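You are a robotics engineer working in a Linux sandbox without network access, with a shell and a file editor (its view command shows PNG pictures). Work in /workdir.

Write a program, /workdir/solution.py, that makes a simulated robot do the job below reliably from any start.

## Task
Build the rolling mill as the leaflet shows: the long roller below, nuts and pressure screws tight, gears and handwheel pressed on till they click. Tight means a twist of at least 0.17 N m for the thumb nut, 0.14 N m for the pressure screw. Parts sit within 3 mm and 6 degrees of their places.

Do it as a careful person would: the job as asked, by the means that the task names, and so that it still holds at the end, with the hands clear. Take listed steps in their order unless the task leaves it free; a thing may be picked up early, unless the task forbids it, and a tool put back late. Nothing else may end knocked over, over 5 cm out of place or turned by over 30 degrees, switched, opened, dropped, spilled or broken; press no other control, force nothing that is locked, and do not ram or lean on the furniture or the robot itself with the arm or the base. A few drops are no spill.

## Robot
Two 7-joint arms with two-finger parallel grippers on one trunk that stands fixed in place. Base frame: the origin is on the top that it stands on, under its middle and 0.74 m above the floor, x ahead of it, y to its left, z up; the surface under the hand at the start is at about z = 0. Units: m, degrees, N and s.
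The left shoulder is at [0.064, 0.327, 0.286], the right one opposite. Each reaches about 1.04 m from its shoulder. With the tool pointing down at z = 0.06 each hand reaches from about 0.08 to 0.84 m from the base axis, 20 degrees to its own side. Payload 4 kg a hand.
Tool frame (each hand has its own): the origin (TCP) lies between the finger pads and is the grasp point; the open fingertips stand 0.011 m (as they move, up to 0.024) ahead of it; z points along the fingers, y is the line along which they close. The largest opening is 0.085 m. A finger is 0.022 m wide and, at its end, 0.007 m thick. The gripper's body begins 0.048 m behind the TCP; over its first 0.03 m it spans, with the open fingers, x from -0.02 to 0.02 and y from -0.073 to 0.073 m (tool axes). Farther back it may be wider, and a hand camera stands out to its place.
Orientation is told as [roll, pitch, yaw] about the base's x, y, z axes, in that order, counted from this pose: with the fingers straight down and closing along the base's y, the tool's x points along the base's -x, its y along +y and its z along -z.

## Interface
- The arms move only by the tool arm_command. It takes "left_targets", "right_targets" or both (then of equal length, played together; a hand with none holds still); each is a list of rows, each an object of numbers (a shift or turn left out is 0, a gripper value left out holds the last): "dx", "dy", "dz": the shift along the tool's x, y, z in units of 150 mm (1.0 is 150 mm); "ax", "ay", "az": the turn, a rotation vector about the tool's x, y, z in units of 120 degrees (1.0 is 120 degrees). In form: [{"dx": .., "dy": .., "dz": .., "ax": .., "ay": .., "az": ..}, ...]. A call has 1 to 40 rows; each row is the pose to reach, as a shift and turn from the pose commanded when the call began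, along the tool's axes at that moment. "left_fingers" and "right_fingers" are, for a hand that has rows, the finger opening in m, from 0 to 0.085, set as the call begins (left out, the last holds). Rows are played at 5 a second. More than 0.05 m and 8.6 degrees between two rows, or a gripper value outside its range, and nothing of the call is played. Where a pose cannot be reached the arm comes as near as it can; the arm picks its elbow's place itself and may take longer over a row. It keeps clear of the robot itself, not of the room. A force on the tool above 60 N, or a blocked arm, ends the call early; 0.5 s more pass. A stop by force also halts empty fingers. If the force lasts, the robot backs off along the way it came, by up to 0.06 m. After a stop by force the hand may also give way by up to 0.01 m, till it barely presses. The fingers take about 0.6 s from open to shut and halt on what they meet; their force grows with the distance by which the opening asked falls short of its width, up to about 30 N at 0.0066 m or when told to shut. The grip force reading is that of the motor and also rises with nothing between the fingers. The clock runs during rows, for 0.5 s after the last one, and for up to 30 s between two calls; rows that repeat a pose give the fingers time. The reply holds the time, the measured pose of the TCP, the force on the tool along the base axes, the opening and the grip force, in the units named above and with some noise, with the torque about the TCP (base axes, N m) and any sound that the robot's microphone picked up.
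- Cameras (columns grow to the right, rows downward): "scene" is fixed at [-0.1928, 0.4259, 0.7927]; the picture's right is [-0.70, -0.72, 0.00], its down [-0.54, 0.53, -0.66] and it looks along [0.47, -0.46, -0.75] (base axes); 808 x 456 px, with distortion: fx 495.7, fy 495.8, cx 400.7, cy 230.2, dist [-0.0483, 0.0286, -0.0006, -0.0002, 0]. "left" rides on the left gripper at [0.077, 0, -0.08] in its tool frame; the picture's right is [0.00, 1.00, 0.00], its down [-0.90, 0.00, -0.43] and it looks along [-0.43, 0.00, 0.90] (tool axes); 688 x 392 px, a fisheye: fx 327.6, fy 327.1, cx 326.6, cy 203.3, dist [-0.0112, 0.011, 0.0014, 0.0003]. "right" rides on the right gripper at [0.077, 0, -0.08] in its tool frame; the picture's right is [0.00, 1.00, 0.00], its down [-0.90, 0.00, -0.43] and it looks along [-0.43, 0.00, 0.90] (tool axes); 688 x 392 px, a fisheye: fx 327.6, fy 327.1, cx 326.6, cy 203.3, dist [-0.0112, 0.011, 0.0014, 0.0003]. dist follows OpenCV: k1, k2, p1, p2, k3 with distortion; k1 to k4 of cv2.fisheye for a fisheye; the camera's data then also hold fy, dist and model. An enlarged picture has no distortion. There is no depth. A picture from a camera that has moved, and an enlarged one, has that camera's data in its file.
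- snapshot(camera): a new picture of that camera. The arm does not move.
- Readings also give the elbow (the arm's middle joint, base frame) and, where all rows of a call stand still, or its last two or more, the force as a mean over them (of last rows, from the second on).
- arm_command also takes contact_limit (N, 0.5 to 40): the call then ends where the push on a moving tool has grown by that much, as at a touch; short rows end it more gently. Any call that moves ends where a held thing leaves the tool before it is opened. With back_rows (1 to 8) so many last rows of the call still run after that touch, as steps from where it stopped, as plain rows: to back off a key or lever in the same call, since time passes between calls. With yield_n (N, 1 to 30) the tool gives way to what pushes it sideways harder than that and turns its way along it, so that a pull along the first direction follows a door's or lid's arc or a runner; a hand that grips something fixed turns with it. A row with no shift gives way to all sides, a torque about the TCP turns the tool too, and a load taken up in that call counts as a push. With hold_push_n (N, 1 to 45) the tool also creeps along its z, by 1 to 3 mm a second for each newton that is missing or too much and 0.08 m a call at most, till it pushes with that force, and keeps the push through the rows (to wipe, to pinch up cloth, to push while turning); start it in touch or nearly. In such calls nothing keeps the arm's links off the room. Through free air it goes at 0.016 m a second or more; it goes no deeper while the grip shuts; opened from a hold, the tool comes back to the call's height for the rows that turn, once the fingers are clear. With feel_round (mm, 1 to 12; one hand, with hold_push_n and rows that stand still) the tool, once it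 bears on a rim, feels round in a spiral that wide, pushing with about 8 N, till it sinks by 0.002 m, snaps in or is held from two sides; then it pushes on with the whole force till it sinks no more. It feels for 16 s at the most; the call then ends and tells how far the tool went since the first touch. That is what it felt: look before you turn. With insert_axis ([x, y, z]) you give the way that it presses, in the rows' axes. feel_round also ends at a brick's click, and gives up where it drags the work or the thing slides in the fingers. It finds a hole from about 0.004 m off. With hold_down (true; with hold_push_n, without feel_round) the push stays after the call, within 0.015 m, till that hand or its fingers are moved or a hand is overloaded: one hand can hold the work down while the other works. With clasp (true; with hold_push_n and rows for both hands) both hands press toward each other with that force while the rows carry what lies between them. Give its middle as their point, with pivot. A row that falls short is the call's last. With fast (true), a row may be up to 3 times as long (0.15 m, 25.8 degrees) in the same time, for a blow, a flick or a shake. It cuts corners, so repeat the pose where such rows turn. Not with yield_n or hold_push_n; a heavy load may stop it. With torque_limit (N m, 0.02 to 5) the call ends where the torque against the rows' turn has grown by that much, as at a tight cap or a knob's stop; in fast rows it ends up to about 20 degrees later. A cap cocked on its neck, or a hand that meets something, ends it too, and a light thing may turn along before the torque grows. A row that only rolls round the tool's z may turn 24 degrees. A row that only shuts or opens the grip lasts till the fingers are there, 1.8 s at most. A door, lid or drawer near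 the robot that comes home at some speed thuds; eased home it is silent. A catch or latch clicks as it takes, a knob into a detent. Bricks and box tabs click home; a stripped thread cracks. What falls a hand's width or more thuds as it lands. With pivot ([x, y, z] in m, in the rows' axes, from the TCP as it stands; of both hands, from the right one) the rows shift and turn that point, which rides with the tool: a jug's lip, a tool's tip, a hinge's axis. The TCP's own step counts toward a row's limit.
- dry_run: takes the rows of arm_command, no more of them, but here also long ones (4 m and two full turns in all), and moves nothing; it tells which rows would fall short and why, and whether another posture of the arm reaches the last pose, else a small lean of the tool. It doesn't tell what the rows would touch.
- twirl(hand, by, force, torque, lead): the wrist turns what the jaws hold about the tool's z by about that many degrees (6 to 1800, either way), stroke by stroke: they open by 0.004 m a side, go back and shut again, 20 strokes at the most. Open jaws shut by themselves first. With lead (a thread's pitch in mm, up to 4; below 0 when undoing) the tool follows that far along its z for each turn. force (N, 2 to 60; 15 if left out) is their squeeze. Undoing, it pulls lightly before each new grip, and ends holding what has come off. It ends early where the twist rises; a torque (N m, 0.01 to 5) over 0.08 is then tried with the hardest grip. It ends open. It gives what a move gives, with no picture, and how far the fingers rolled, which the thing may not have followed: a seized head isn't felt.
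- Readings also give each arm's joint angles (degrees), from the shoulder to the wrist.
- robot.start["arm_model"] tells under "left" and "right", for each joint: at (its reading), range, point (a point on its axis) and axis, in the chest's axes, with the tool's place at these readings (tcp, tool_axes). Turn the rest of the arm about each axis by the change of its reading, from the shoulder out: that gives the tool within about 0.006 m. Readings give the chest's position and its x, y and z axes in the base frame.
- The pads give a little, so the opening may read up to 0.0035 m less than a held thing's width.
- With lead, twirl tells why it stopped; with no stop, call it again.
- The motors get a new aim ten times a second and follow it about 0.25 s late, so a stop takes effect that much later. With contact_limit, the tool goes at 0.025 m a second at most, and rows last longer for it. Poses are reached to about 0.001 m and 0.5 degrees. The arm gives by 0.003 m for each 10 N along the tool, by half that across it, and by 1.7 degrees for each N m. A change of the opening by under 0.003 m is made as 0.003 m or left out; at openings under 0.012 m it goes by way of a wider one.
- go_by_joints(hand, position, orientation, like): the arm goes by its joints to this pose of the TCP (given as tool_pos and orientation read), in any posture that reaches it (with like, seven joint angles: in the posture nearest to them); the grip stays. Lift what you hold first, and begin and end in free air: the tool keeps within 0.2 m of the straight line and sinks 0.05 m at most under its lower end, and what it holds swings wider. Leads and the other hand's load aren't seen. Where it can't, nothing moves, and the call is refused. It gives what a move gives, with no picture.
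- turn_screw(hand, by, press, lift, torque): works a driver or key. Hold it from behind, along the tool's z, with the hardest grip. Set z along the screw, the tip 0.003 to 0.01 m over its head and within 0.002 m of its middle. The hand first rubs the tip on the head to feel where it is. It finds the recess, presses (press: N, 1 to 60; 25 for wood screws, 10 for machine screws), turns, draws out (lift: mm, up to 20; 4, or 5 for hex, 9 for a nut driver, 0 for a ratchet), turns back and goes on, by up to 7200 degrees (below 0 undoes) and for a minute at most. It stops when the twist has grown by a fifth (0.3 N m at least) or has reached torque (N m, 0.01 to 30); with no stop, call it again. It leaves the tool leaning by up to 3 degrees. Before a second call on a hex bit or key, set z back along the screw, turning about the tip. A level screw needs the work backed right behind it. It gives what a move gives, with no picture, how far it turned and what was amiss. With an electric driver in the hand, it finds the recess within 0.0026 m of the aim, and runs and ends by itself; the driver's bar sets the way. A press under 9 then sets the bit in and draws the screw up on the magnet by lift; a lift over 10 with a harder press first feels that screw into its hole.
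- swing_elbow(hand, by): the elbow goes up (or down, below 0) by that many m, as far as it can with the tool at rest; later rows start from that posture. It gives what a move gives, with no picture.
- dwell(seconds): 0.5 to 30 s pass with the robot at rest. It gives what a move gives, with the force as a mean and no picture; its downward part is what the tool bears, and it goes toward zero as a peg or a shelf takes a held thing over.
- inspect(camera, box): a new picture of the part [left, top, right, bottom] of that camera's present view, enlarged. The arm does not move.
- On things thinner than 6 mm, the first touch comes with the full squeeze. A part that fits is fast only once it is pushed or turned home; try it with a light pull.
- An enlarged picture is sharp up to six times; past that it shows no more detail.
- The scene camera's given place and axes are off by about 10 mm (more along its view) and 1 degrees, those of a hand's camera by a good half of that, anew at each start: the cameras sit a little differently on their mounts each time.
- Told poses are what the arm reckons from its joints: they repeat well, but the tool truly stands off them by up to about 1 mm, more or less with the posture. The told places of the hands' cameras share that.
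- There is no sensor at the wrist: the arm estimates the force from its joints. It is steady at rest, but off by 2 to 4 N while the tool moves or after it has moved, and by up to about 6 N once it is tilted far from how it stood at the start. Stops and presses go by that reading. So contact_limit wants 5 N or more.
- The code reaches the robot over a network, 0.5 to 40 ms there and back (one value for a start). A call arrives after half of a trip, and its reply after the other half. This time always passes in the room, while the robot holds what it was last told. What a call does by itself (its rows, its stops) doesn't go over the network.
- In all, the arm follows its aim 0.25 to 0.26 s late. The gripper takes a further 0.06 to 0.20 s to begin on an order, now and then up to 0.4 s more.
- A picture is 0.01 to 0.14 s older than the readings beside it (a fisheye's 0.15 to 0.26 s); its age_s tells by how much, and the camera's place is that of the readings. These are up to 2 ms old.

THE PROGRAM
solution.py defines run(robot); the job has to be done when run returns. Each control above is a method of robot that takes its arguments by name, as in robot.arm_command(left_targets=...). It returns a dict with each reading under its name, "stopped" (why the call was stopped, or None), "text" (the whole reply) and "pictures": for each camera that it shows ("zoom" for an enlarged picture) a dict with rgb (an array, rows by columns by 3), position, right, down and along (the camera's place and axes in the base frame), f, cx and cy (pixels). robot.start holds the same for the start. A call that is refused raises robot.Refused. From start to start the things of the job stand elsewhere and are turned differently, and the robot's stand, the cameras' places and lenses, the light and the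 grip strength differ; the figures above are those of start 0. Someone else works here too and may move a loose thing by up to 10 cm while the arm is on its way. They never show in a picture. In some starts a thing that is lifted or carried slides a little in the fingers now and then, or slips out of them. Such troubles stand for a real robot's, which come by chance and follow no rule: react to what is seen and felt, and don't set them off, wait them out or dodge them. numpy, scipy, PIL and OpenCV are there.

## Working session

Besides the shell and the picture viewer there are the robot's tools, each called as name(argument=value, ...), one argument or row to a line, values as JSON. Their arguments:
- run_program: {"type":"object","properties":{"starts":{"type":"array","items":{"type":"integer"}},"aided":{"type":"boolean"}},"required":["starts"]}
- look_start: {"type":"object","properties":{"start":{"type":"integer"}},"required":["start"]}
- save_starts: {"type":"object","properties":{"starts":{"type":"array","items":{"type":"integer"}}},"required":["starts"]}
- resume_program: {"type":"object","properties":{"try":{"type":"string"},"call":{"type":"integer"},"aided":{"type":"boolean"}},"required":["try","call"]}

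Start 0 reads:
time_s: 0.0
left_tool_pos: [0.3855, 0.2511, 0.3752]
left_orientation: [0.0, -0.1, 0.0]
left_ft_force: [0.0, 0.0, 0.0]
left_torque: [0.0, 0.0, 0.0]
left_opening: 0.0851
left_finger_force: 0.0
left_joint angles: [124.4, -29.2, 75.6, 92.6, 28.4, 94.6, 131.7]
left_elbow: [0.1819, 0.4889, 0.6559]
right_tool_pos: [0.4507, -0.093, 0.2979]
right_orientation: [0.1, 0.3, -0.3]
right_ft_force: [0.0, 0.0, 0.0]
right_torque: [0.0, 0.0, 0.0]
right_opening: 0.0851
right_finger_force: 0.1
right_joint angles: [11.0, 24.1, -30.5, 81.1, 11.9, 78.2, 138.0]
right_elbow: [0.2269, -0.3041, 0.6713]
chest position: [-0.0, -0.0001, 0.2859]
chest axes: [[1.0, -0.0002, 0.0], [0.0002, 1.0, 0.0], [0.0, 0.0, 1.0]]
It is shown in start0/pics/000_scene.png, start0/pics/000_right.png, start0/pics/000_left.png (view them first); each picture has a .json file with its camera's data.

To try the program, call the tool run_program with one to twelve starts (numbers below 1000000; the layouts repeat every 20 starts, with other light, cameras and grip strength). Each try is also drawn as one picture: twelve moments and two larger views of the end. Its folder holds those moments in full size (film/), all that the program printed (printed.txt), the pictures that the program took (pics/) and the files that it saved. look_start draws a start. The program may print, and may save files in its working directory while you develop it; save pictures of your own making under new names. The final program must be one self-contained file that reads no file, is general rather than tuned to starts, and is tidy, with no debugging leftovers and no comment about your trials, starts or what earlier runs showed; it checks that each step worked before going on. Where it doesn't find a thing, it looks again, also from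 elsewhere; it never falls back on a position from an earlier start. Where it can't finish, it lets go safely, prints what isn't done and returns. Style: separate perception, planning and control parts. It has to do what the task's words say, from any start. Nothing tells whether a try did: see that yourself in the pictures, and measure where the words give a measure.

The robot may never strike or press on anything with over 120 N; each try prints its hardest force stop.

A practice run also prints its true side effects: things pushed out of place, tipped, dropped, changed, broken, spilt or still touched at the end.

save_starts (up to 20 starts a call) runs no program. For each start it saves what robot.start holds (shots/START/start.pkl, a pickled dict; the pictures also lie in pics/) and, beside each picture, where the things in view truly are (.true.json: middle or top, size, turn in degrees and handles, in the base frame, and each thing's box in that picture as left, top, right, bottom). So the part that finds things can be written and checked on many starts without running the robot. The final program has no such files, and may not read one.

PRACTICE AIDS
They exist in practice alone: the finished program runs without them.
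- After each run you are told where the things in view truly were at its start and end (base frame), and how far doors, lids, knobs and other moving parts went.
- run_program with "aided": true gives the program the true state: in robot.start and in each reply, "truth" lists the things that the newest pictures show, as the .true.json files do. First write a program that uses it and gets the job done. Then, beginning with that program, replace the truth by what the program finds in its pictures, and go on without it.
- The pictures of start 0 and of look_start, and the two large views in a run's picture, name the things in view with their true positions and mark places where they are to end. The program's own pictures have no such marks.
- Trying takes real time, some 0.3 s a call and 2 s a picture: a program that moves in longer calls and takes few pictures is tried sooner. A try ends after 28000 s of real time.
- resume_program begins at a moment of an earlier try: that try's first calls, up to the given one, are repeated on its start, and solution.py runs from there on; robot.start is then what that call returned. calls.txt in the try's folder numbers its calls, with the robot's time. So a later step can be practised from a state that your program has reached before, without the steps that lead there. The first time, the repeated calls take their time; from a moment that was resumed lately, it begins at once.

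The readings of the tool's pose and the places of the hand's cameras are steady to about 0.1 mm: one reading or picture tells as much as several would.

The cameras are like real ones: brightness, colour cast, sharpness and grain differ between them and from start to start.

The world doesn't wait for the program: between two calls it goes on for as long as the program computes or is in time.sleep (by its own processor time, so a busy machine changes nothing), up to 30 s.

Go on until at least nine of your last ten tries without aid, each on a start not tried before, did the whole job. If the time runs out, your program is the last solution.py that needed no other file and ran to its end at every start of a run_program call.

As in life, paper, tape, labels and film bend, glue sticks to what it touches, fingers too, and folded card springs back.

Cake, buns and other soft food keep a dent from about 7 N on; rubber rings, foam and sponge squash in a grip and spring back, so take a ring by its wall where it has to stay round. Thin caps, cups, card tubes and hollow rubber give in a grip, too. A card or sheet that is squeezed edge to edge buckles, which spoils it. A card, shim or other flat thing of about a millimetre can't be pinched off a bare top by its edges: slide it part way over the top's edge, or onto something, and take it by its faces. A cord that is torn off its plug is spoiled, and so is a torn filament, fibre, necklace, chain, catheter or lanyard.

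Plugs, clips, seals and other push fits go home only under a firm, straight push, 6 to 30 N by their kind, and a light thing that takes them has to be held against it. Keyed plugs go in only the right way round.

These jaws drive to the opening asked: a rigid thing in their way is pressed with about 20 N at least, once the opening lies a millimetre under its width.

```bash
cd /workdir && ls -laR . | head -60 && cat start0/pics/*.json && nproc && free -g && python3 -V && pip list 2>/dev/null
```

```text
.:
total 16
drwxr-xr-x  4 agent agent 4096 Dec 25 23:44 .
drwxr-xr-x 22 root  root  4096 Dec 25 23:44 ..
drwxr-xr-x  2 agent agent 4096 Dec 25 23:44 pics
drwxr-xr-x  3 agent agent 4096 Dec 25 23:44 start0

./pics:
total 8
drwxr-xr-x 2 agent agent 4096 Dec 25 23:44 .
drwxr-xr-x 4 agent agent 4096 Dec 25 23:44 ..

./start0:
total 12
drwxr-xr-x 3 agent agent 4096 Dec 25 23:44 .
drwxr-xr-x 4 agent agent 4096 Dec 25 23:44 ..
drwxr-xr-x 2 agent agent 4096 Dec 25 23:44 pics

./start0/pics:
total 1244
drwxr-xr-x 2 agent agent   4096 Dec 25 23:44 .
drwxr-xr-x 3 agent agent   4096 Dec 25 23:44 ..
-rw-r--r-- 1 agent agent    268 Jan  1  1970 000_left.json
-rw-r--r-- 1 agent agent 360048 Jan  1  1970 000_left.png
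-rw-r--r-- 1 agent agent    270 Jan  1  1970 000_right.json
-rw-r--r-- 1 agent agent 396304 Jan  1  1970 000_right.png
-rw-r--r-- 1 agent agent    280 Jan  1  1970 000_scene.json
-rw-r--r-- 1 agent agent 493298 Jan  1  1970 000_scene.png
{"position": [0.3088, 0.2514, 0.456], "right": [-0.0011, 1.0, 0.0006], "down": [0.9028, 0.0007, 0.4301], "along": [0.4301, 0.001, -0.9028], "f": 327.6, "cx": 326.6, "cy": 203.3, "fy": 327.1, "dist": [-0.0112, 0.011, 0.0014, 0.0003], "model": "fisheye", "age_s": 0.212}{"position": [0.3745, -0.093, 0.3789], "right": [0.0036, 1.0, 0.0035], "down": [0.9052, -0.0047, 0.4247], "along": [0.4248, 0.0016, -0.9053], "f": 327.6, "cx": 326.6, "cy": 203.3, "fy": 327.1, "dist": [-0.0112, 0.011, 0.0014, 0.0003], "model": "fisheye", "age_s": 0.181}{"position": [-0.1928, 0.4259, 0.7927], "right": [-0.6989, -0.7152, 0.0], "down": [-0.5386, 0.5264, -0.6578], "along": [0.4705, -0.4598, -0.7532], "f": 495.7, "cx": 400.7, "cy": 230.2, "fy": 495.8, "dist": [-0.0483, 0.0286, -0.0006, -0.0002, 0], "model": "radial", "age_s": 0.047}2
               total        used        free      shared  buff/cache   available
Mem:               3           0           3           0           0           3
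Swap:              0           0           0
Python 3.13.15
```

View /workdir/start0/pics/000_scene.png

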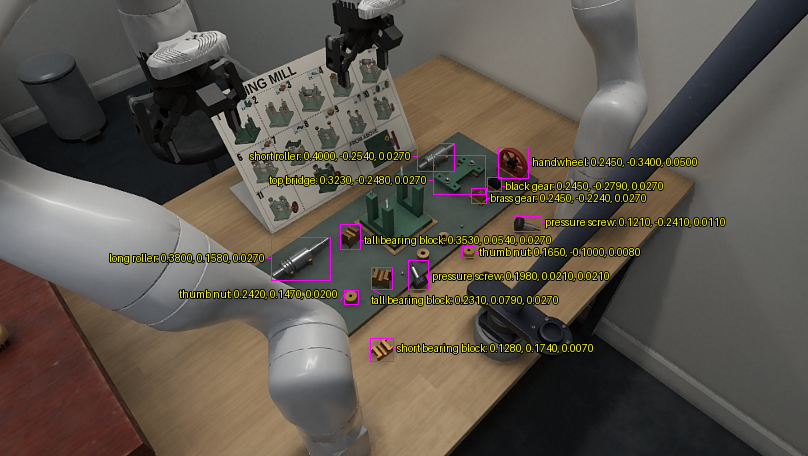

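View /workdir/start0/pics/000_right.png

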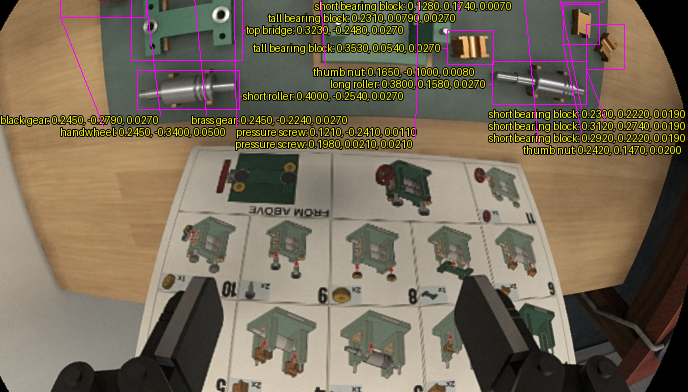

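View /workdir/start0/pics/000_left.png

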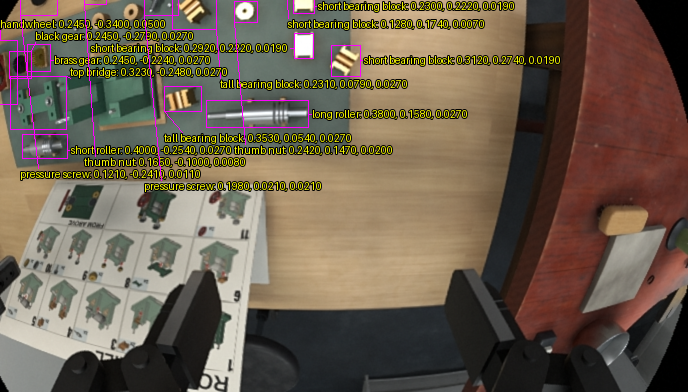

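save_starts(
  starts=[0,1,2,3,4,5,6,7,8,9,10,11,12,13,14,15,16,17,18,19],
)

```text
shots/0: start.pkl, pics/000_scene.true.json, pics/000_right.true.json, pics/000_left.true.json
shots/1: start.pkl, pics/000_scene.true.json, pics/000_right.true.json, pics/000_left.true.json
shots/2: start.pkl, pics/000_scene.true.json, pics/000_right.true.json, pics/000_left.true.json
shots/3: start.pkl, pics/000_scene.true.json, pics/000_right.true.json, pics/000_left.true.json
shots/4: start.pkl, pics/000_scene.true.json, pics/000_right.true.json, pics/000_left.true.json
shots/5: start.pkl, pics/000_scene.true.json, pics/000_right.true.json, pics/000_left.true.json
shots/6: start.pkl, pics/000_scene.true.json, pics/000_right.true.json, pics/000_left.true.json
shots/7: start.pkl, pics/000_scene.true.json, pics/000_right.true.json, pics/000_left.true.json
shots/8: start.pkl, pics/000_scene.true.json, pics/000_right.true.json, pics/000_left.true.json
shots/9: start.pkl, pics/000_scene.true.json, pics/000_right.true.json, pics/000_left.true.json
shots/10: start.pkl, pics/000_scene.true.json, pics/000_right.true.json, pics/000_left.true.json
shots/11: start.pkl, pics/000_scene.true.json, pics/000_right.true.json, pics/000_left.true.json
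shots/12: start.pkl, pics/000_scene.true.json, pics/000_right.true.json, pics/000_left.true.json
shots/13: start.pkl, pics/000_scene.true.json, pics/000_right.true.json, pics/000_left.true.json
shots/14: start.pkl, pics/000_scene.true.json, pics/000_right.true.json, pics/000_left.true.json
shots/15: start.pkl, pics/000_scene.true.json, pics/000_right.true.json, pics/000_left.true.json
shots/16: start.pkl, pics/000_scene.true.json, pics/000_right.true.json, pics/000_left.true.json
shots/17: start.pkl, pics/000_scene.true.json, pics/000_right.true.json, pics/000_left.true.json
shots/18: start.pkl, pics/000_scene.true.json, pics/000_right.true.json, pics/000_left.true.json
shots/19: start.pkl, pics/000_scene.true.json, pics/000_right.true.json, pics/000_left.true.json
```

```bash
cd /workdir && python3 -c "
import numpy, scipy, PIL, cv2
print(numpy.__version__, scipy.__version__, PIL.__version__, cv2.__version__)
"; python3 -c "import matplotlib; print(matplotlib.__version__)"; python3 -c "import torch"; python3 -c "import sklearn"; python3 -c "import mujoco";  which gcc g++ cc; ls -R shots | head -40; df -h /workdir
```

```text
2.3.5 1.16.1 12.3.0 4.12.0
shots:
0
1
10
11
12
13
14
15
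16
17
18
19
2
3
4
5
6
7
8
9

shots/0:
pics
start.pkl

shots/0/pics:
000_left.json
000_left.png
000_left.true.json
000_right.json
000_right.png
000_right.true.json
000_scene.json
000_scene.png
000_scene.true.json

shots/1:
pics
start.pkl
Filesystem      Size  Used Avail Use% Mounted on
/dev/vda        252G  1.4G   80G   2% /Traceback (most recent call last):
  File "<string>", line 1, in <module>
    import matplotlib; print(matplotlib.__version__)
    ^^^^^^^^^^^^^^^^^
ModuleNotFoundError: No module named 'matplotlib'
Traceback (most recent call last):
  File "<string>", line 1, in <module>
    import torch
ModuleNotFoundError: No module named 'torch'
Traceback (most recent call last):
  File "<string>", line 1, in <module>
    import sklearn
ModuleNotFoundError: No module named 'sklearn'
which: no gcc in (/usr/local/sbin:/usr/local/bin:/usr/sbin:/usr/bin:/sbin:/bin)
which: no g++ in (/usr/local/sbin:/usr/local/bin:/usr/sbin:/usr/bin:/sbin:/bin)
which: no cc in (/usr/local/sbin:/usr/local/bin:/usr/sbin:/usr/bin:/sbin:/bin)
```

```bash
cd /workdir && python3 -c "
import pickle, json
d=pickle.load(open('shots/0/start.pkl','rb'))
for k,v in d.items():
    if k=='pictures':
        for c,p in v.items(): print(c,{a:(b.shape if a=='rgb' else b) for a,b in p.items()})
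    else: print(k,':',v)
print()
for t in json.load(open('shots/0/pics/000_scene.true.json')): print(t)
"; cat shots/0/pics/000_scene.true.json | head -c 3000
```

```text
stopped : None
text : time_s: 0.0
left_tool_pos: [0.3855, 0.2511, 0.3752]
left_orientation: [0.0, -0.1, 0.0]
left_ft_force: [0.0, 0.0, 0.0]
left_torque: [0.0, 0.0, 0.0]
left_opening: 0.0851
left_finger_force: 0.0
left_joint angles: [124.4, -29.2, 75.6, 92.6, 28.4, 94.6, 131.7]
left_elbow: [0.1819, 0.4889, 0.6559]
right_tool_pos: [0.4507, -0.093, 0.2979]
right_orientation: [0.1, 0.3, -0.3]
right_ft_force: [0.0, 0.0, 0.0]
right_torque: [0.0, 0.0, 0.0]
right_opening: 0.0851
right_finger_force: 0.1
right_joint angles: [11.0, 24.1, -30.5, 81.1, 11.9, 78.2, 138.0]
right_elbow: [0.2269, -0.3041, 0.6713]
chest position: [-0.0, -0.0001, 0.2859]
chest axes: [[1.0, -0.0002, 0.0], [0.0002, 1.0, 0.0], [0.0, 0.0, 1.0]]
time_s : 0.0
left_tool_pos : [0.3855, 0.2511, 0.3752]
left_orientation : [0.0, -0.1, 0.0]
left_ft_force : [0.0, 0.0, 0.0]
left_torque : [0.0, 0.0, 0.0]
left_opening : 0.0851
left_finger_force : 0.0
left_joint angles : [124.4, -29.2, 75.6, 92.6, 28.4, 94.6, 131.7]
left_elbow : [0.1819, 0.4889, 0.6559]
right_tool_pos : [0.4507, -0.093, 0.2979]
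right_orientation : [0.1, 0.3, -0.3]
right_ft_force : [0.0, 0.0, 0.0]
right_torque : [0.0, 0.0, 0.0]
right_opening : 0.0851
right_finger_force : 0.1
right_joint angles : [11.0, 24.1, -30.5, 81.1, 11.9, 78.2, 138.0]
right_elbow : [0.2269, -0.3041, 0.6713]
chest position : [-0.0, -0.0001, 0.2859]
chest axes : [[1.0, -0.0002, 0.0], [0.0002, 1.0, 0.0], [0.0, 0.0, 1.0]]
scene {'position': array([-0.1928,  0.4259,  0.7927]), 'right': array([-0.6989, -0.7152,  0.    ]), 'down': array([-0.5386,  0.5264, -0.6578]), 'along': array([ 0.4705, -0.4598, -0.7532]), 'f': 495.7, 'cx': 400.7, 'cy': 230.2, 'fy': 495.8, 'dist': array([-0.0483,  0.0286, -0.0006, -0.0002,  0.    ]), 'model': 'radial', 'age_s': 0.047, 'rgb': (456, 808, 3)}
right {'position': array([ 0.3745, -0.093 ,  0.3789]), 'right': array([0.0036, 1.    , 0.0035]), 'down': array([ 0.9052, -0.0047,  0.4247]), 'along': array([ 0.4248,  0.0016, -0.9053]), 'f': 327.6, 'cx': 326.6, 'cy': 203.3, 'fy': 327.1, 'dist': array([-0.0112,  0.011 ,  0.0014,  0.0003]), 'model': 'fisheye', 'age_s': 0.181, 'rgb': (392, 688, 3)}
left {'position': array([0.3088, 0.2514, 0.456 ]), 'right': array([-1.1e-03,  1.0e+00,  6.0e-04]), 'down': array([9.028e-01, 7.000e-04, 4.301e-01]), 'along': array([ 0.4301,  0.001 , -0.9028]), 'f': 327.6, 'cx': 326.6, 'cy': 203.3, 'fy': 327.1, 'dist': array([-0.0112,  0.011 ,  0.0014,  0.0003]), 'model': 'fisheye', 'age_s': 0.212, 'rgb': (392, 688, 3)}
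arm_model : {'left': {'at': [124.4, -29.23, 75.56, 92.64, 28.35, 94.62, 131.66], 'range': [[-175.0, 175.0], [-126.0, 126.0], [-175.0, 175.0], [2.0, 145.0], [-175.0, 175.0], [-117.0, 117.0], [-175.0, 175.0]], 'point': [[0.06, 0.33, -0.1283], [0.0644, 0.327, 0.0], [0.1277, 0.4081, 0.1836], [0.1814, 0.4893, 0.3703], [0.3152, 0.3306, 0.3902], [0.3852, 0.2516, 0.3989], [0.3853, 0.2515, 0.2314]], 'axis': [[0.0, 0.0, -1.0], [0.8251, -0.565, 0.0], [0.2759, 0.4028, 0.8727], [0.6832, 0.5565, -0.4728], [0.6627, -0.7445, 0.0814], [0.7469, 0.6649, 0.0005], [0.001, -0.0003, -1.0]], 'slides': [False, False, False, False, False, False, False], 'tcp': [0.3854, 0.2514, 0.0894], 'tool_axes': [[-1.0, -0.0004, -0.001], [-0.0004, 1.0, -0.0003], [0.001, -0.0003, -1.0]]}, 'right': {'at': [10.98, 24.13, -30.48, 81.1, 11.93, 78.17, 138.02], 'range': [[-175.0, 175.0], [-126.0, 126.0], [-175.0, 175.0], [2.0, 145.0], [-175.0, 175.0], [-117.0, 117.0], [-175.0, 175.0]], 'point': [[0.06, -0.33, -0.1283], [0.061, -0.3353, 0.0], [0.1467, -0.3251, 0.192], [0.2271, -0.3039, 0.3854], [0.3752, -0.1632, 0.3436], [0.4524, -0.094, 0.3217], [0.4514, -0.0934, 0.1542]], 'axis': [[0.0, 0.0, 1.0], [-0.1905, 0.9817, 0.0], [-0.4012, -0.0779, -0.9127], [-0.6186, 0.7578, 0.2073], [-0.7294, -0.652, 0.2069], [-0.6656, 0.7463, 0.0052], [0.0048, -0.0026, 1.0]], 'slides': [False, False, False, False, False, False, False], 'tcp': [0.4508, -0.0931, 0.0122], 'tool_axes': [[-1.0, 0.0043, 0.0048], [0.0043, 1.0, 0.0026], [-0.0048, 0.0026, -1.0]]}}

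time_s
things
{"time_s": 0.0, "things": [{"name": "short bearing block", "centre": [0.128, 0.174, 0.007], "size": [0.023, 0.034, 0.014], "yaw": -6.0, "tilt": 0, "foot_top_z": [0.0, 0.014], "box": [370, 338, 393, 361]}, {"name": "tall bearing block", "centre": [0.231, 0.079, 0.027], "size": [0.023, 0.034, 0.031], "yaw": 124.0, "tilt": 0, "foot_top_z": [0.012, 0.043], "box": [371, 267, 392, 289]}, {"name": "short bearing block", "centre": [0.23, 0.222, 0.019], "size": [0.023, 0.034, 0.014], "yaw": -90.0, "tilt": 180, "foot_top_z": [0.012, 0.026]}, {"name": "short bearing block", "centre": [0.312, 0.274, 0.019], "size": [0.023, 0.034, 0.014], "yaw": 59.0, "tilt": 0, "foot_top_z": [0.012, 0.026]}, {"name": "tall bearing block", "centre": [0.353, 0.054, 0.027], "size": [0.023, 0.034, 0.031], "yaw": -171.0, "tilt": 0, "foot_top_z": [0.012, 0.043], "box": [340, 224, 360, 249]}, {"name": "short bearing block", "centre": [0.292, 0.222, 0.019], "size": [0.023, 0.034, 0.014], "yaw": -90.0, "tilt": 180, "foot_top_z": [0.012, 0.026]}, {"name": "long roller", "centre": [0.38, 0.158, 0.027], "size": [0.03, 0.03, 0.136], "yaw": 180.0, "tilt": 90, "foot_top_z": [0.012, 0.042], "box": [271, 237, 330, 280]}, {"name": "short roller", "centre": [0.4, -0.254, 0.027], "size": [0.03, 0.03, 0.12], "yaw": 180.0, "tilt": 90, "foot_top_z": [0.012, 0.042], "box": [417, 143, 454, 171]}, {"name": "top bridge", "centre": [0.323, -0.248, 0.027], "size": [0.104, 0.066, 0.013], "yaw": -90.0, "tilt": 0, "foot_top_z": [0.02, 0.033], "box": [433, 155, 485, 194]}, {"name": "brass gear", "centre": [0.245, -0.224, 0.027], "size": [0.029, 0.029, 0.011], "yaw": 180.0, "tilt": 90, "foot_top_z": [0.012, 0.041], "box": [471, 188, 486, 203]}, {"name": "black gear", "centre": [0.245, -0.279, 0.027], "size": [0.029, 0.029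, 0.011], "yaw": 180.0, "tilt": 90, "foot_top_z": [0.012, 0.041], "box": [487, 177, 501, 191]}, {"name": "handwheel", "centre": [0.245, -0.34, 0.05], "size": [0.075, 0.075, 0.014], "yaw": 180.0, "tilt": 90, "foot_top_z": [0.012, 0.087], "box": [498, 147, 528, 178]}, {"name": "thumb nut", "centre": [0.165, -0.1, 0.008], "size": [0.025, 0.025, 0.015], "yaw": -178.0, "tilt": 0, "foot_top_z": [0.0, 0.015], "box": [462, 246, 475, 257]}, {"name": "pressure screw", "centre": [0.121, -0.241, 0.011], "size": [0.03, 0.03, 0.056], "yaw": -139.0, "tilt": 75, "foot_top_z": [-0.011, 0.032], "box": [513, 216, 541, 231]}, {"name": "thumb nut", "centre": [0.242, 0.147, 0.02], "size": [0.025, 0.025, 0.015], "yaw": -123.0, "tilt": 0, "foot_top_z": [0.012, 0.027], "box": [344, 290, 358, 304]}, {"name": "pressure screw", "centre": [0.198, 0.021, 0.021], "size": [0.03, 0.03, 0.056], "yaw": -154.0, "tilt": 104, "foot_top_z": [-0.003, 0.046], "box": [408, 260, 428, 289]}]}
```

look_start(
  start=1,
)

```text
time_s: 0.0
left_tool_pos: [0.4349, 0.1498, 0.3533]
left_orientation: [0.1, 0.1, 0.1]
left_ft_force: [0.0, 0.0, 0.0]
left_torque: [0.0, 0.0, 0.0]
left_opening: 0.0851
left_finger_force: 0.2
left_joint angles: [0.2, 17.6, -35.5, 80.4, 10.1, 85.3, 144.5]
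left_elbow: [0.1842, 0.3363, 0.6881]
right_tool_pos: [0.481, -0.2534, 0.3174]
right_orientation: [0.0, 0.0, -0.1]
right_ft_force: [0.0, 0.0, 0.0]
right_torque: [0.0, 0.0, 0.0]
right_opening: 0.0851
right_finger_force: 0.0
right_joint angles: [-29.3, 28.1, -63.1, 83.5, 25.0, 83.5, 146.2]
right_elbow: [0.2241, -0.432, 0.6599]
chest position: [0.0002, -0.0001, 0.2857]
chest axes: [[1.0, -0.0002, 0.0], [0.0002, 1.0, 0.0], [0.0, 0.0, 1.0]]
pictures: runs/002_start1/pics/000_scene.png, runs/002_start1/pics/000_right.png, runs/002_start1/pics/000_left.png
```

```bash
cd /workdir && python3 -c "
import cv2, numpy as np
for k in range(0,20,4):
    ims=[cv2.imread(f'shots/{i}/pics/000_scene.png') for i in range(k,k+4)]
    for i,im in enumerate(ims): cv2.putText(im,str(k+i),(10,30),0,1,(0,255,255),2)
    cv2.imwrite(f'/tmp/sc{k}.png',np.vstack([np.hstack(ims[:2]),np.hstack(ims[2:])]))
"
```

```text
(no output)
```

View /tmp/sc0.png

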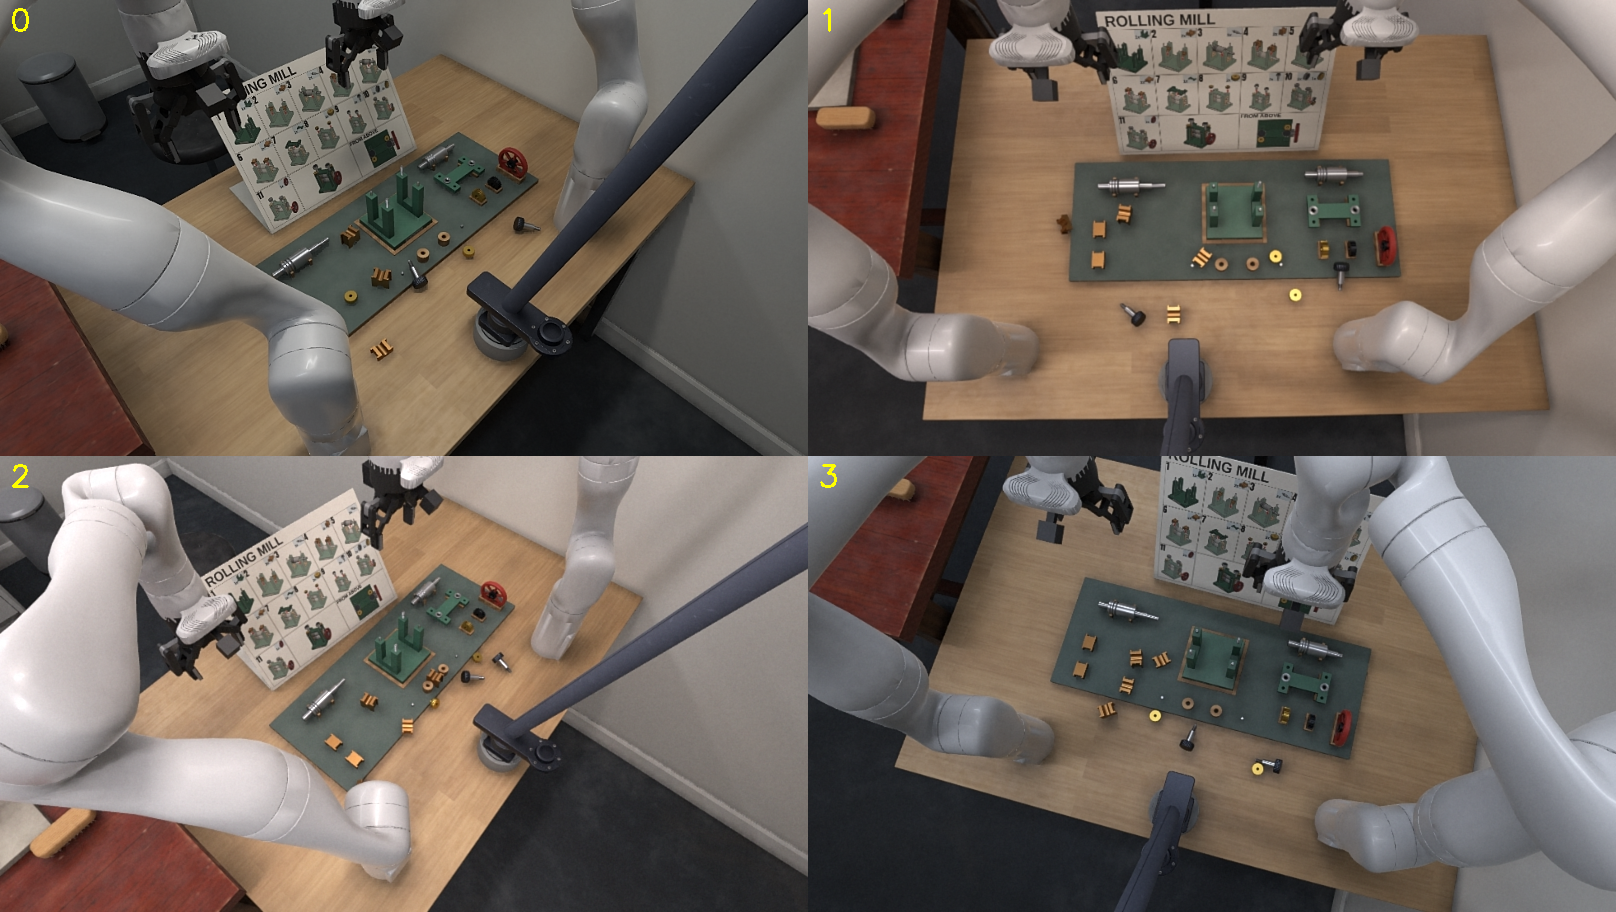

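View /tmp/sc4.png

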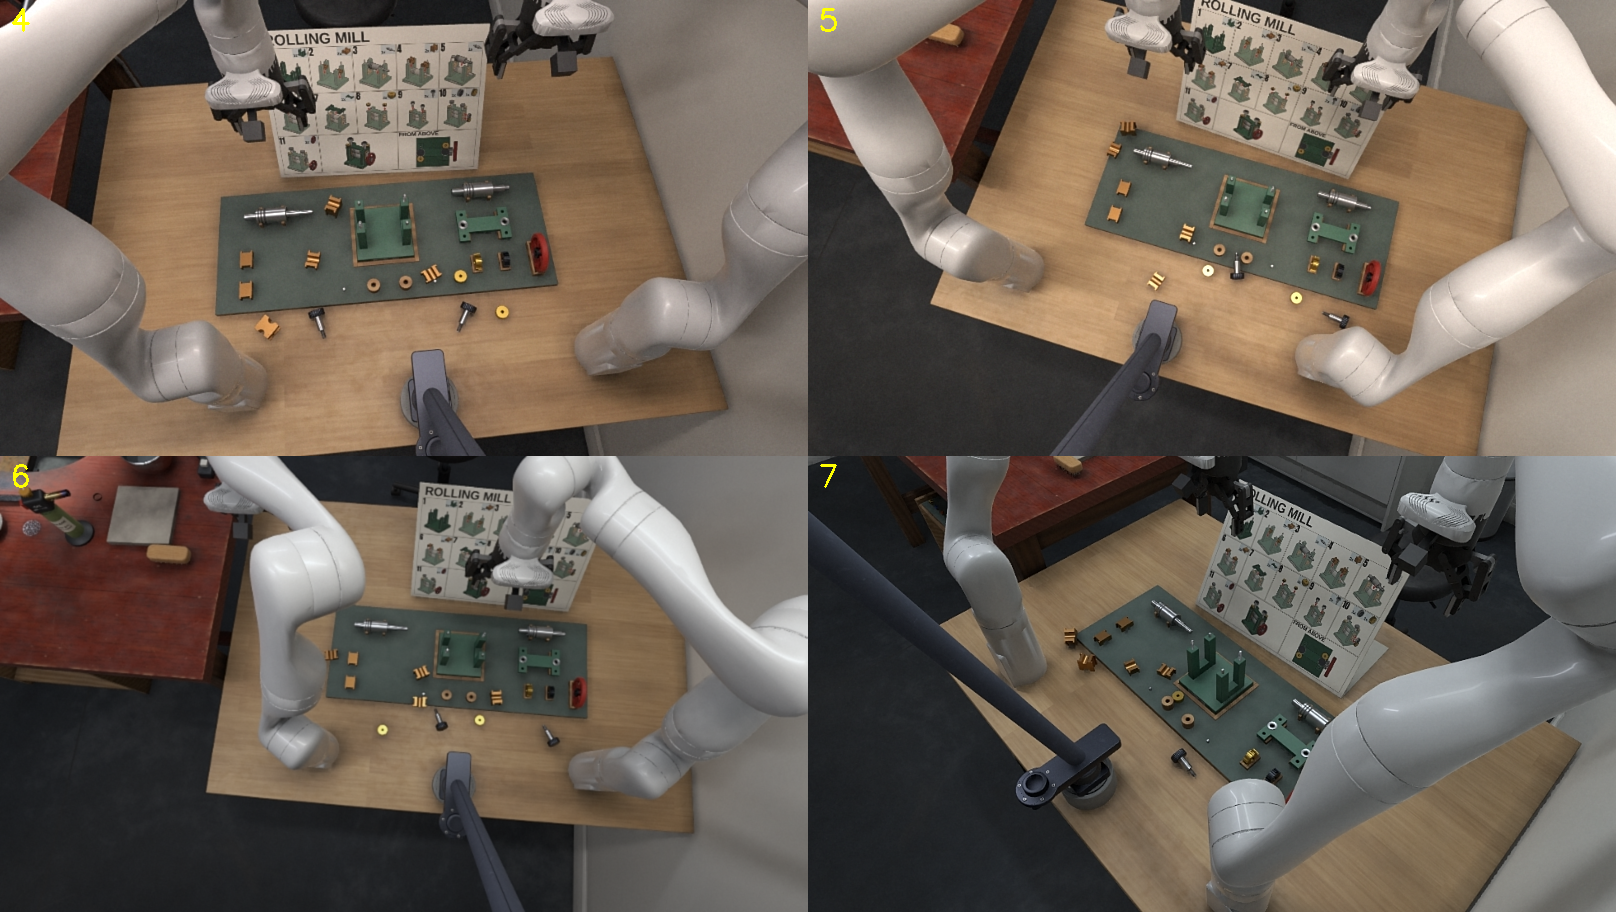

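View /tmp/sc8.png

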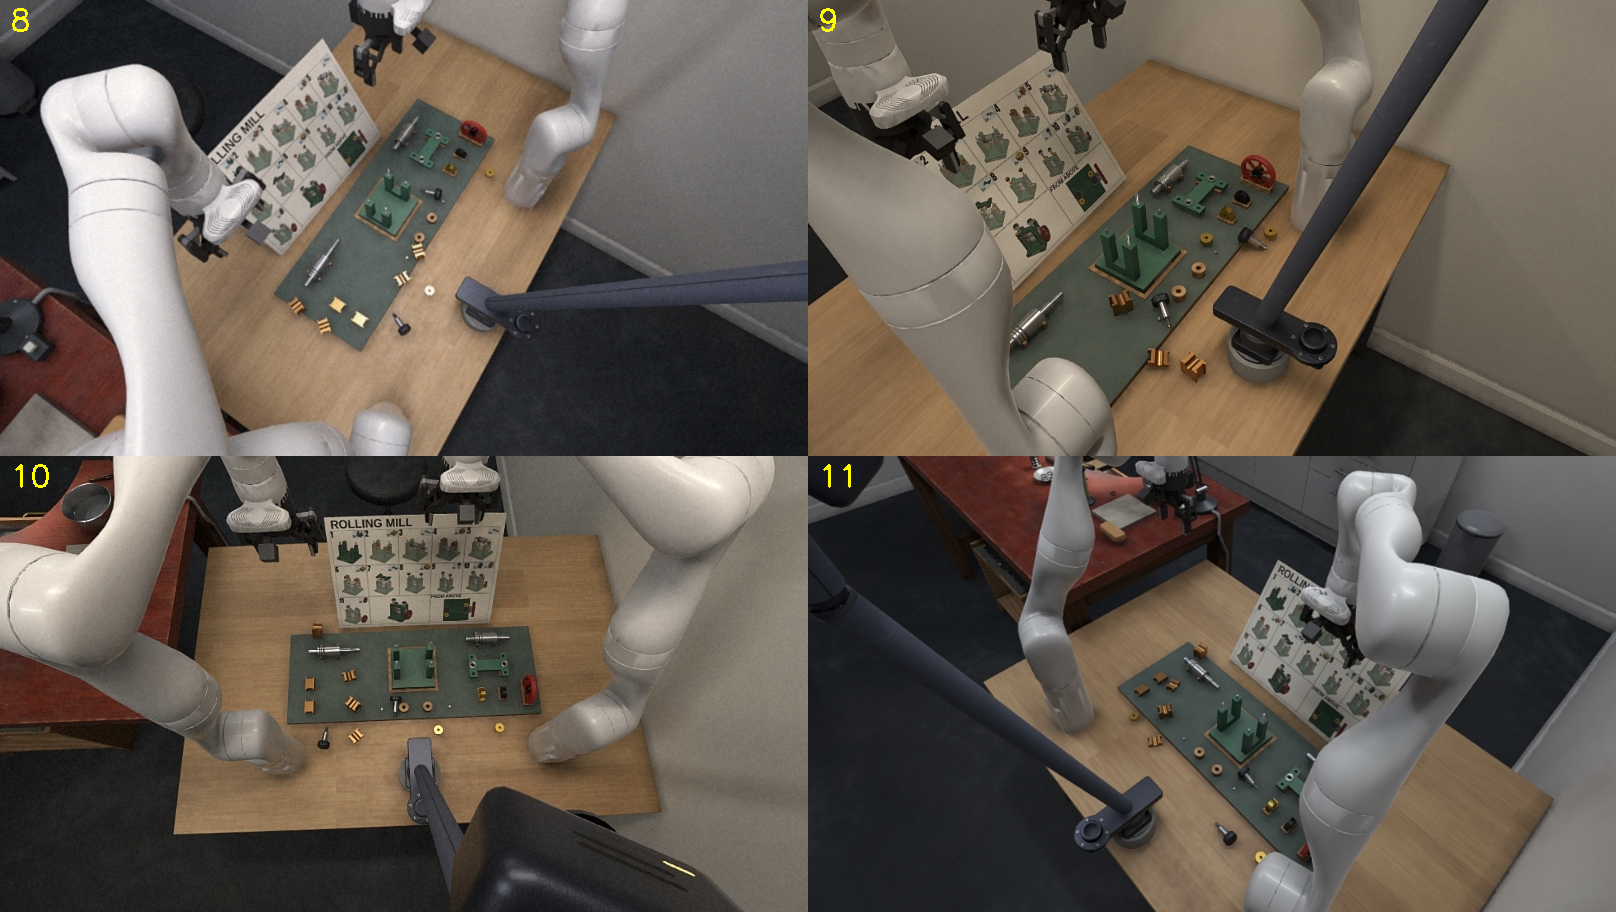

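```bash
cd /workdir && python3 -c "
import json
for s in range(20):
    T={}
    for c in ['scene','left','right']:
        for t in json.load(open(f'shots/{s}/pics/000_{c}.true.json'))['things']:
            T[(t['name'],tuple(t['centre']))]=t
    out=[]
    for (n,c),t in sorted(T.items()):
        nm=''.join(w[0] for w in n.split()) if n not in('black gear',) else 'kg'
        out.append('%s(%d,%d,%d|%d/%d)'%(nm,c[0]*1000,c[1]*1000,c[2]*1000,t['yaw'],t['tilt']))
    print(s,' '.join(out))
"
```

```text
0 kg(245,-279,27|180/90) bg(245,-224,27|180/90) h(245,-340,50|180/90) lr(380,158,27|180/90) ps(121,-241,11|-139/75) ps(198,21,21|-154/104) sbb(128,174,7|-6/0) sbb(230,222,19|-90/180) sbb(292,222,19|-90/180) sbb(312,274,19|59/0) sr(400,-254,27|180/90) tbb(231,79,27|124/0) tbb(353,54,27|-171/0) tn(165,-100,8|-178/0) tn(242,147,20|-123/0) tb(323,-248,27|-90/0)
1 kg(245,-329,27|180/90) bg(245,-274,27|180/90) h(245,-390,50|180/90) lr(380,108,27|180/90) ps(128,107,10|89/75) ps(190,-304,20|178/66) sbb(230,172,19|-90/180) sbb(232,-33,19|51/0) sbb(292,172,19|-90/180) sbb(306,246,13|114/43) sr(400,-304,27|180/90) tbb(122,23,15|90/0) tbb(320,121,27|-99/0) tn(157,-214,8|-7/0) tn(232,-177,20|-167/0) tb(323,-298,27|-90/0)
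2 kg(245,-279,27|180/90) bg(245,-224,27|180/90) h(245,-340,50|180/90) lr(380,158,27|180/90) ps(115,-196,11|171/75) ps(151,-117,11|-136/75) sbb(177,260,13|-151/49) sbb(191,89,19|38/0) sbb(230,222,19|-90/180) sbb(292,222,19|-90/180) sr(400,-254,27|180/90) tbb(217,-47,27|-83/0) tbb(295,99,27|-78/0) tn(177,-170,9|16/20) tn(182,0,12|-29/70) tb(323,-248,27|-90/0)
3 kg(245,-229,27|180/90) bg(245,-174,27|180/90) h(245,-290,50|180/90) lr(380,208,27|180/90) ps(140,-163,11|-22/75) ps(153,7,10|-46/75) sbb(222,166,19|90/0) sbb(230,272,19|-90/180) sbb(292,272,19|-90/180) sbb(295,110,19|41/0) sr(400,-204,27|180/90) tbb(161,192,15|34/0) tbb(282,161,27|108/0) tn(123,-145,8|7/0) tn(176,91,8|41/0) tb(323,-198,27|-90/0)
4 kg(245,-179,27|180/90) bg(245,-124,27|180/90) h(245,-240,50|180/90) lr(380,258,27|180/90) ps(142,-84,11|144/75) ps(156,186,10|156/75) sbb(230,322,19|-90/180) sbb(231,-32,19|-156/0) sbb(280,194,19|-105/0) sbb(292,322,19|-90/180) sr(400,-154,27|180/90) tbb(157,283,11|138/90) tbb(388,148,27|65/0) tn(146,-158,8|-85/0) tn(220,-87,20|75/0) tb(323,-148,27|-90/0)
5 kg(245,-329,27|180/90) bg(245,-274,27|180/90) h(245,-390,50|-180/90) lr(380,108,27|180/90) ps(148,-346,11|81/75) ps(195,-116,20|-165/102) sbb(117,42,7|-109/0) sbb(230,172,19|-90/180) sbb(292,172,19|-90/180) sbb(372,223,19|83/0) sr(400,-304,27|180/90) tbb(231,6,27|-93/0) tbb(428,206,27|17/0) tn(166,-256,8|-74/0) tn(169,-59,8|53/0) tb(323,-298,27|-90/0)
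6 kg(245,-229,27|180/90) bg(245,-174,27|180/90) h(245,-290,50|180/90) lr(380,208,27|180/90) ps(141,-232,11|28/75) ps(158,44,11|23/75) sbb(195,95,19|-178/0) sbb(230,272,19|-90/180) sbb(292,272,19|-90/180) sbb(298,328,19|11/0) sr(400,-204,27|180/90) tbb(219,-92,27|-81/0) tbb(267,97,27|28/0) tn(119,181,8|113/0) tn(163,-57,8|-16/0) tb(323,-198,27|-90/0)
7 kg(245,-229,27|180/90) bg(245,-174,27|180/90) h(245,-290,50|180/90) lr(380,208,27|180/90) ps(154,-95,11|-93/75) ps(161,-248,11|-108/75) sbb(224,158,19|165/0) sbb(230,272,19|-90/180) sbb(270,97,19|16/0) sbb(292,272,19|-90/180) sr(400,-204,27|180/90) tbb(164,239,15|-142/0) tbb(179,323,22|-41/29) tn(138,-191,8|-112/0) tn(242,27,20|10/0) tb(323,-198,27|-90/0)
8 kg(245,-329,27|180/90) bg(245,-274,27|180/90) h(245,-390,50|180/90) lr(380,108,27|180/90) ps(150,128,11|-24/75) ps(257,-190,23|12/75) sbb(198,38,19|-26/0) sbb(230,172,19|-90/180) sbb(291,228,19|-127/0) sbb(292,172,19|-90/180) sr(400,-304,27|180/90) tbb(200,-37,27|-132/0) tbb(368,225,27|72/0) tn(129,27,8|18/0) tn(155,-328,8|-91/0) tb(323,-298,27|-90/0)
9 kg(195,-279,27|180/90) bg(195,-224,27|180/90) h(195,-340,50|180/90) lr(330,158,27|180/90) ps(122,-199,17|-161/59) ps(165,24,23|143/75) sbb(126,96,14|-58/21) sbb(180,222,19|-90/180) sbb(242,222,19|-90/180) sbb(295,291,15|52/27) sr(350,-254,27|180/90) tbb(71,80,15|81/0) tbb(234,51,27|146/0) tn(110,-241,8|69/0) tn(196,-151,20|15/0) tb(273,-248,27|-90/0)
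10 kg(195,-229,27|180/90) bg(195,-174,27|180/90) h(195,-290,50|180/90) lr(330,208,27|180/90) ps(102,233,11|-7/75) ps(170,51,23|175/75) sbb(101,155,7|40/0) sbb(180,272,19|-90/180) sbb(242,272,19|-90/180) sbb(260,170,19|-167/0) sr(350,-204,27|180/90) tbb(179,159,27|142/0) tbb(393,256,22|-93/29) tn(107,-212,8|10/0) tn(108,-55,8|151/0) tb(273,-198,27|-90/0)
11 kg(245,-229,27|180/90) bg(245,-174,27|180/90) h(245,-290,50|180/90) lr(380,208,27|180/90) ps(134,-142,10|125/75) ps(257,-97,23|-93/75) sbb(164,134,7|-121/0) sbb(230,272,19|-90/180) sbb(292,272,19|-90/180) sbb(301,231,19|-71/0) sr(400,-204,27|180/90) tbb(230,174,27|-118/0) tbb(430,268,27|100/0) tn(153,-234,8|-149/0) tn(168,225,8|-57/0) tb(323,-198,27|-90/0)
12 kg(245,-179,27|180/90) bg(245,-124,27|180/90) h(245,-240,50|180/90) lr(380,258,27|180/90) ps(173,-101,11|-60/75) ps(246,-40,23|-168/75) sbb(230,322,19|-90/180) sbb(255,154,19|167/0) sbb(292,322,19|-90/180) sbb(336,321,19|1/0) sr(400,-154,27|180/90) tbb(167,213,15|104/0) tbb(332,266,27|144/0) tn(174,32,12|92/90) tn(177,139,8|-132/0) tb(323,-148,27|-90/0)
13 kg(245,-279,27|180/90) bg(245,-224,27|180/90) h(245,-340,50|180/90) lr(380,158,27|180/90) ps(132,210,11|159/75) ps(191,-269,19|-164/99) sbb(167,-207,7|161/0) sbb(230,222,19|-90/180) sbb(278,52,19|39/0) sbb(292,222,19|-90/180) sr(400,-254,27|180/90) tbb(159,-80,11|6/90) tbb(311,-142,27|-162/0) tn(154,90,8|-68/0) tn(242,-97,20|-179/0) tb(323,-248,27|-90/0)
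14 kg(195,-129,27|180/90) bg(195,-74,27|180/90) h(195,-190,50|180/90) lr(330,308,27|180/90) ps(102,-95,11|-79/75) ps(102,160,11|159/75) sbb(100,234,7|4/0) sbb(180,372,19|-90/180) sbb(242,372,19|-90/180) sbb(314,411,19|12/0) sr(350,-104,27|180/90) tbb(168,251,27|82/0) tbb(277,8,27|-9/0) tn(143,-22,20|94/0) tn(200,10,20|126/0) tb(273,-98,27|-90/0)
15 kg(245,-229,27|180/90) bg(245,-174,27|180/90) h(245,-290,50|180/90) lr(380,208,27|180/90) ps(127,-62,11|-2/75) ps(168,249,10|90/75) sbb(230,142,19|-90/0) sbb(230,272,19|-90/180) sbb(271,91,19|69/0) sbb(292,272,19|-90/180) sr(400,-204,27|180/90) tbb(151,127,15|-80/0) tbb(323,131,27|-7/0) tn(134,-137,8|54/0) tn(174,69,8|-2/0) tb(323,-198,27|-90/0)
16 kg(245,-229,27|180/90) bg(245,-174,27|180/90) h(245,-290,50|180/90) lr(380,208,27|180/90) ps(150,7,10|-136/75) ps(162,-178,11|-23/75) sbb(196,160,19|-45/0) sbb(230,272,19|-90/180) sbb(292,142,19|-90/0) sbb(292,272,19|-90/180) sr(400,-204,27|180/90) tbb(211,214,27|-54/0) tbb(357,109,27|176/0) tn(169,-43,8|56/0) tn(245,-97,20|47/0) tb(323,-198,27|-90/0)
17 kg(245,-329,27|180/90) bg(245,-274,27|180/90) h(245,-390,50|180/90) lr(380,108,27|180/90) ps(169,-121,15|162/91) ps(172,-30,16|170/91) sbb(182,34,16|41/30) sbb(230,172,19|-90/180) sbb(292,172,19|-90/180) sbb(306,-7,19|-46/0) sr(400,-304,27|180/90) tbb(146,114,15|-90/0) tbb(429,124,27|-4/0) tn(124,64,8|80/0) tn(143,-208,8|-127/0) tb(323,-298,27|-90/0)
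18 kg(245,-229,27|180/90) bg(245,-174,27|180/90) h(245,-290,50|180/90) lr(380,208,27|180/90) ps(124,-165,11|-9/75) ps(144,134,11|10/75) sbb(167,63,7|88/0) sbb(230,272,19|-90/180) sbb(292,272,19|-90/180) sbb(387,94,19|65/0) sr(400,-204,27|180/90) tbb(165,14,15|-159/0) tbb(428,272,27|147/0) tn(161,184,8|61/0) tn(243,2,20|-89/0) tb(323,-198,27|-90/0)
19 kg(245,-229,27|180/90) bg(245,-174,27|180/90) h(245,-290,50|180/90) lr(380,208,27|180/90) ps(169,-118,11|94/75) ps(237,13,23|43/75) sbb(177,235,7|2/0) sbb(230,272,19|-90/180) sbb(292,272,19|-90/180) sbb(332,111,19|-13/0) sr(400,-204,27|180/90) tbb(238,179,27|97/0) tbb(328,183,27|95/0) tn(155,-53,8|-107/0) tn(237,69,20|1/0) tb(323,-198,27|-90/0)
```

```bash
cd /workdir && cat > solution.py <<'EOF'
import numpy as np, cv2, time
def run(robot):
    print([a for a in dir(robot) if not a.startswith('_')])
    boxes=[[290,0,410,80],[410,0,530,80],[290,70,410,160],[410,70,530,160],[370,165,490,280],[480,155,610,290],[240,165,380,290],[290,270,410,340]]
    for b in boxes:
        t=time.time()
        r=robot.inspect(camera='scene',box=b)
        z=r['pictures']['zoom']
        print(time.time()-t, r['text'], {k:(v.shape if k=='rgb' else v) for k,v in z.items()})
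EOF
```

```text
(no output)
```

run_program(
  starts=[1],
)

```text
start 1: the program ran to its end; ended at 0 s after 8 calls; force stops 0; side effects: none; picture: runs/003_start1/film.png
truly, at the start (base frame, m): short bearing block middle [0.232, -0.033, 0.019], turned 51.0 degrees; tall bearing block middle [0.122, 0.023, 0.015], turned 90.0 degrees; short bearing block middle [0.23, 0.172, 0.019], turned -90.0 degrees; short bearing block middle [0.306, 0.246, 0.013], turned 114.0 degrees; tall bearing block middle [0.32, 0.121, 0.027], turned -99.0 degrees; short bearing block middle [0.292, 0.172, 0.019], turned -90.0 degrees; long roller middle [0.38, 0.108, 0.027], turned 180.0 degrees; short roller middle [0.4, -0.304, 0.027], turned 180.0 degrees; top bridge middle [0.323, -0.298, 0.027], turned -90.0 degrees; brass gear middle [0.245, -0.274, 0.027], turned 180.0 degrees; black gear middle [0.245, -0.329, 0.027], turned 180.0 degrees; handwheel middle [0.245, -0.39, 0.05], turned 180.0 degrees; thumb nut middle [0.232, -0.177, 0.02], turned -167.0 degrees; pressure screw middle [0.19, -0.304, 0.02], turned 178.0 degrees; thumb nut middle [0.157, -0.214, 0.008], turned -7.0 degrees; pressure screw middle [0.128, 0.107, 0.01], turned 89.0 degrees
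truly, at the end (base frame, m): short bearing block middle [0.232, -0.033, 0.019], turned 51.0 degrees; tall bearing block middle [0.122, 0.023, 0.015], turned 90.0 degrees; short bearing block middle [0.23, 0.172, 0.019], turned -90.0 degrees; short bearing block middle [0.306, 0.246, 0.013], turned 114.0 degrees; tall bearing block middle [0.32, 0.121, 0.027], turned -99.0 degrees; short bearing block middle [0.292, 0.172, 0.019], turned -90.0 degrees; long roller middle [0.38, 0.108, 0.027], turned 180.0 degrees; short roller middle [0.4, -0.304, 0.027], turned 180.0 degrees; top bridge middle [0.323, -0.298, 0.027], turned -90.0 degrees; brass gear middle [0.245, -0.274, 0.027], turned 180.0 degrees; black gear middle [0.245, -0.329, 0.027], turned 180.0 degrees; handwheel middle [0.245, -0.39, 0.05], turned 180.0 degrees; thumb nut middle [0.232, -0.177, 0.02], turned -167.0 degrees; pressure screw middle [0.19, -0.304, 0.02], turned 178.0 degrees; thumb nut middle [0.157, -0.214, 0.008], turned -7.0 degrees; pressure screw middle [0.128, 0.107, 0.01], turned 89.0 degrees
955]), 'right': array([-0.0176, -0.9998,  0.    ]), 'down': array([-0.9715,  0.0171, -0.2366]), 'along': array([ 0.2366, -0.0042, -0.9716]), 'f': 2772.8, 'cx': 689.2, 'cy': 1294.9, 'age_s': 0.093, 'rgb': (455, 808, 3)}
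0.33182430267333984 5.55 times; it has an f, cx and cy of its own {'position': array([ 0.0514, -0.035 ,  0.9955]), 'right': array([-0.0176, -0.9998,  0.    ]), 'down': array([-0.9715,  0.0171, -0.2366]), 'along': array([ 0.2366, -0.0042, -0.9716]), 'f': 2764.4, 'cx': 14.7, 'cy': 1292.3, 'age_s': 0.113, 'rgb': (455, 808, 3)}
0.3202376365661621 5.01 times; it has an f, cx and cy of its own {'position': array([ 0.0514, -0.035 ,  0.9955]), 'right': array([-0.0176, -0.9998,  0.    ]), 'down': array([-0.9715,  0.0171, -0.2366]), 'along': array([ 0.2366, -0.0042, -0.9716]), 'f': 2492.8, 'cx': 659.5, 'cy': 806.9, 'age_s': 0.066, 'rgb': (455, 808, 3)}
0.35793018341064453 5.00 times; it has an f, cx and cy of its own {'position': array([ 0.0514, -0.035 ,  0.9955]), 'right': array([-0.0176, -0.9998,  0.    ]), 'down': array([-0.9715,  0.0171, -0.2366]), 'along': array([ 0.2366, -0.0042, -0.9716]), 'f': 2488.2, 'cx': 54.9, 'cy': 806.3, 'age_s': 0.086, 'rgb': (455, 808, 3)}
0.46059274673461914 3.95 times; it has an f, cx and cy of its own {'position': array([ 0.0514, -0.035 ,  0.9955]), 'right': array([-0.0176, -0.9998,  0.    ]), 'down': array([-0.9715,  0.0171, -0.2366]), 'along': array([ 0.2366, -0.0042, -0.9716]), 'f': 1966.6, 'cx': 287.7, 'cy': 258.1, 'age_s': 0.106, 'rgb': (455, 808, 3)}
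0.38384270668029785 3.34 times; it has an f, cx and cy of its own {'position': array([ 0.0514, -0.035 ,  0.9955]), 'right': array([-0.0176, -0.9998,  0.    ]), 'down': array([-0.9715,  0.0171, -0.2366]), 'along': array([ 0.2366, -0.0042, -0.9716]), 'f': 1664.3, 'cx': -81.9, 'cy': 253.3, 'age_s': 0.126, 'rgb': (455, 808, 3)}
0.37192320823669434 3.62 times; it has an f, cx and cy of its own {'position': array([ 0.0514, -0.035 ,  0.9955]), 'right': array([-0.0176, -0.9998,  0.    ]), 'down': array([-0.9715,  0.0171, -0.2366]), 'along': array([ 0.2366, -0.0042, -0.9716]), 'f': 1803.5, 'cx': 734.1, 'cy': 237.3, 'age_s': 0.079, 'rgb': (455, 808, 3)}
0.35210299491882324 6.45 times; it has an f, cx and cy of its own {'position': array([ 0.0514, -0.035 ,  0.9955]), 'right': array([-0.0176, -0.9998,  0.    ]), 'down': array([-0.9715,  0.0171, -0.2366]), 'along': array([ 0.2366, -0.0042, -0.9716]), 'f': 3211.6, 'cx': 732.5, 'cy': -256.8, 'age_s': 0.099, 'rgb': (455, 808, 3)}
```

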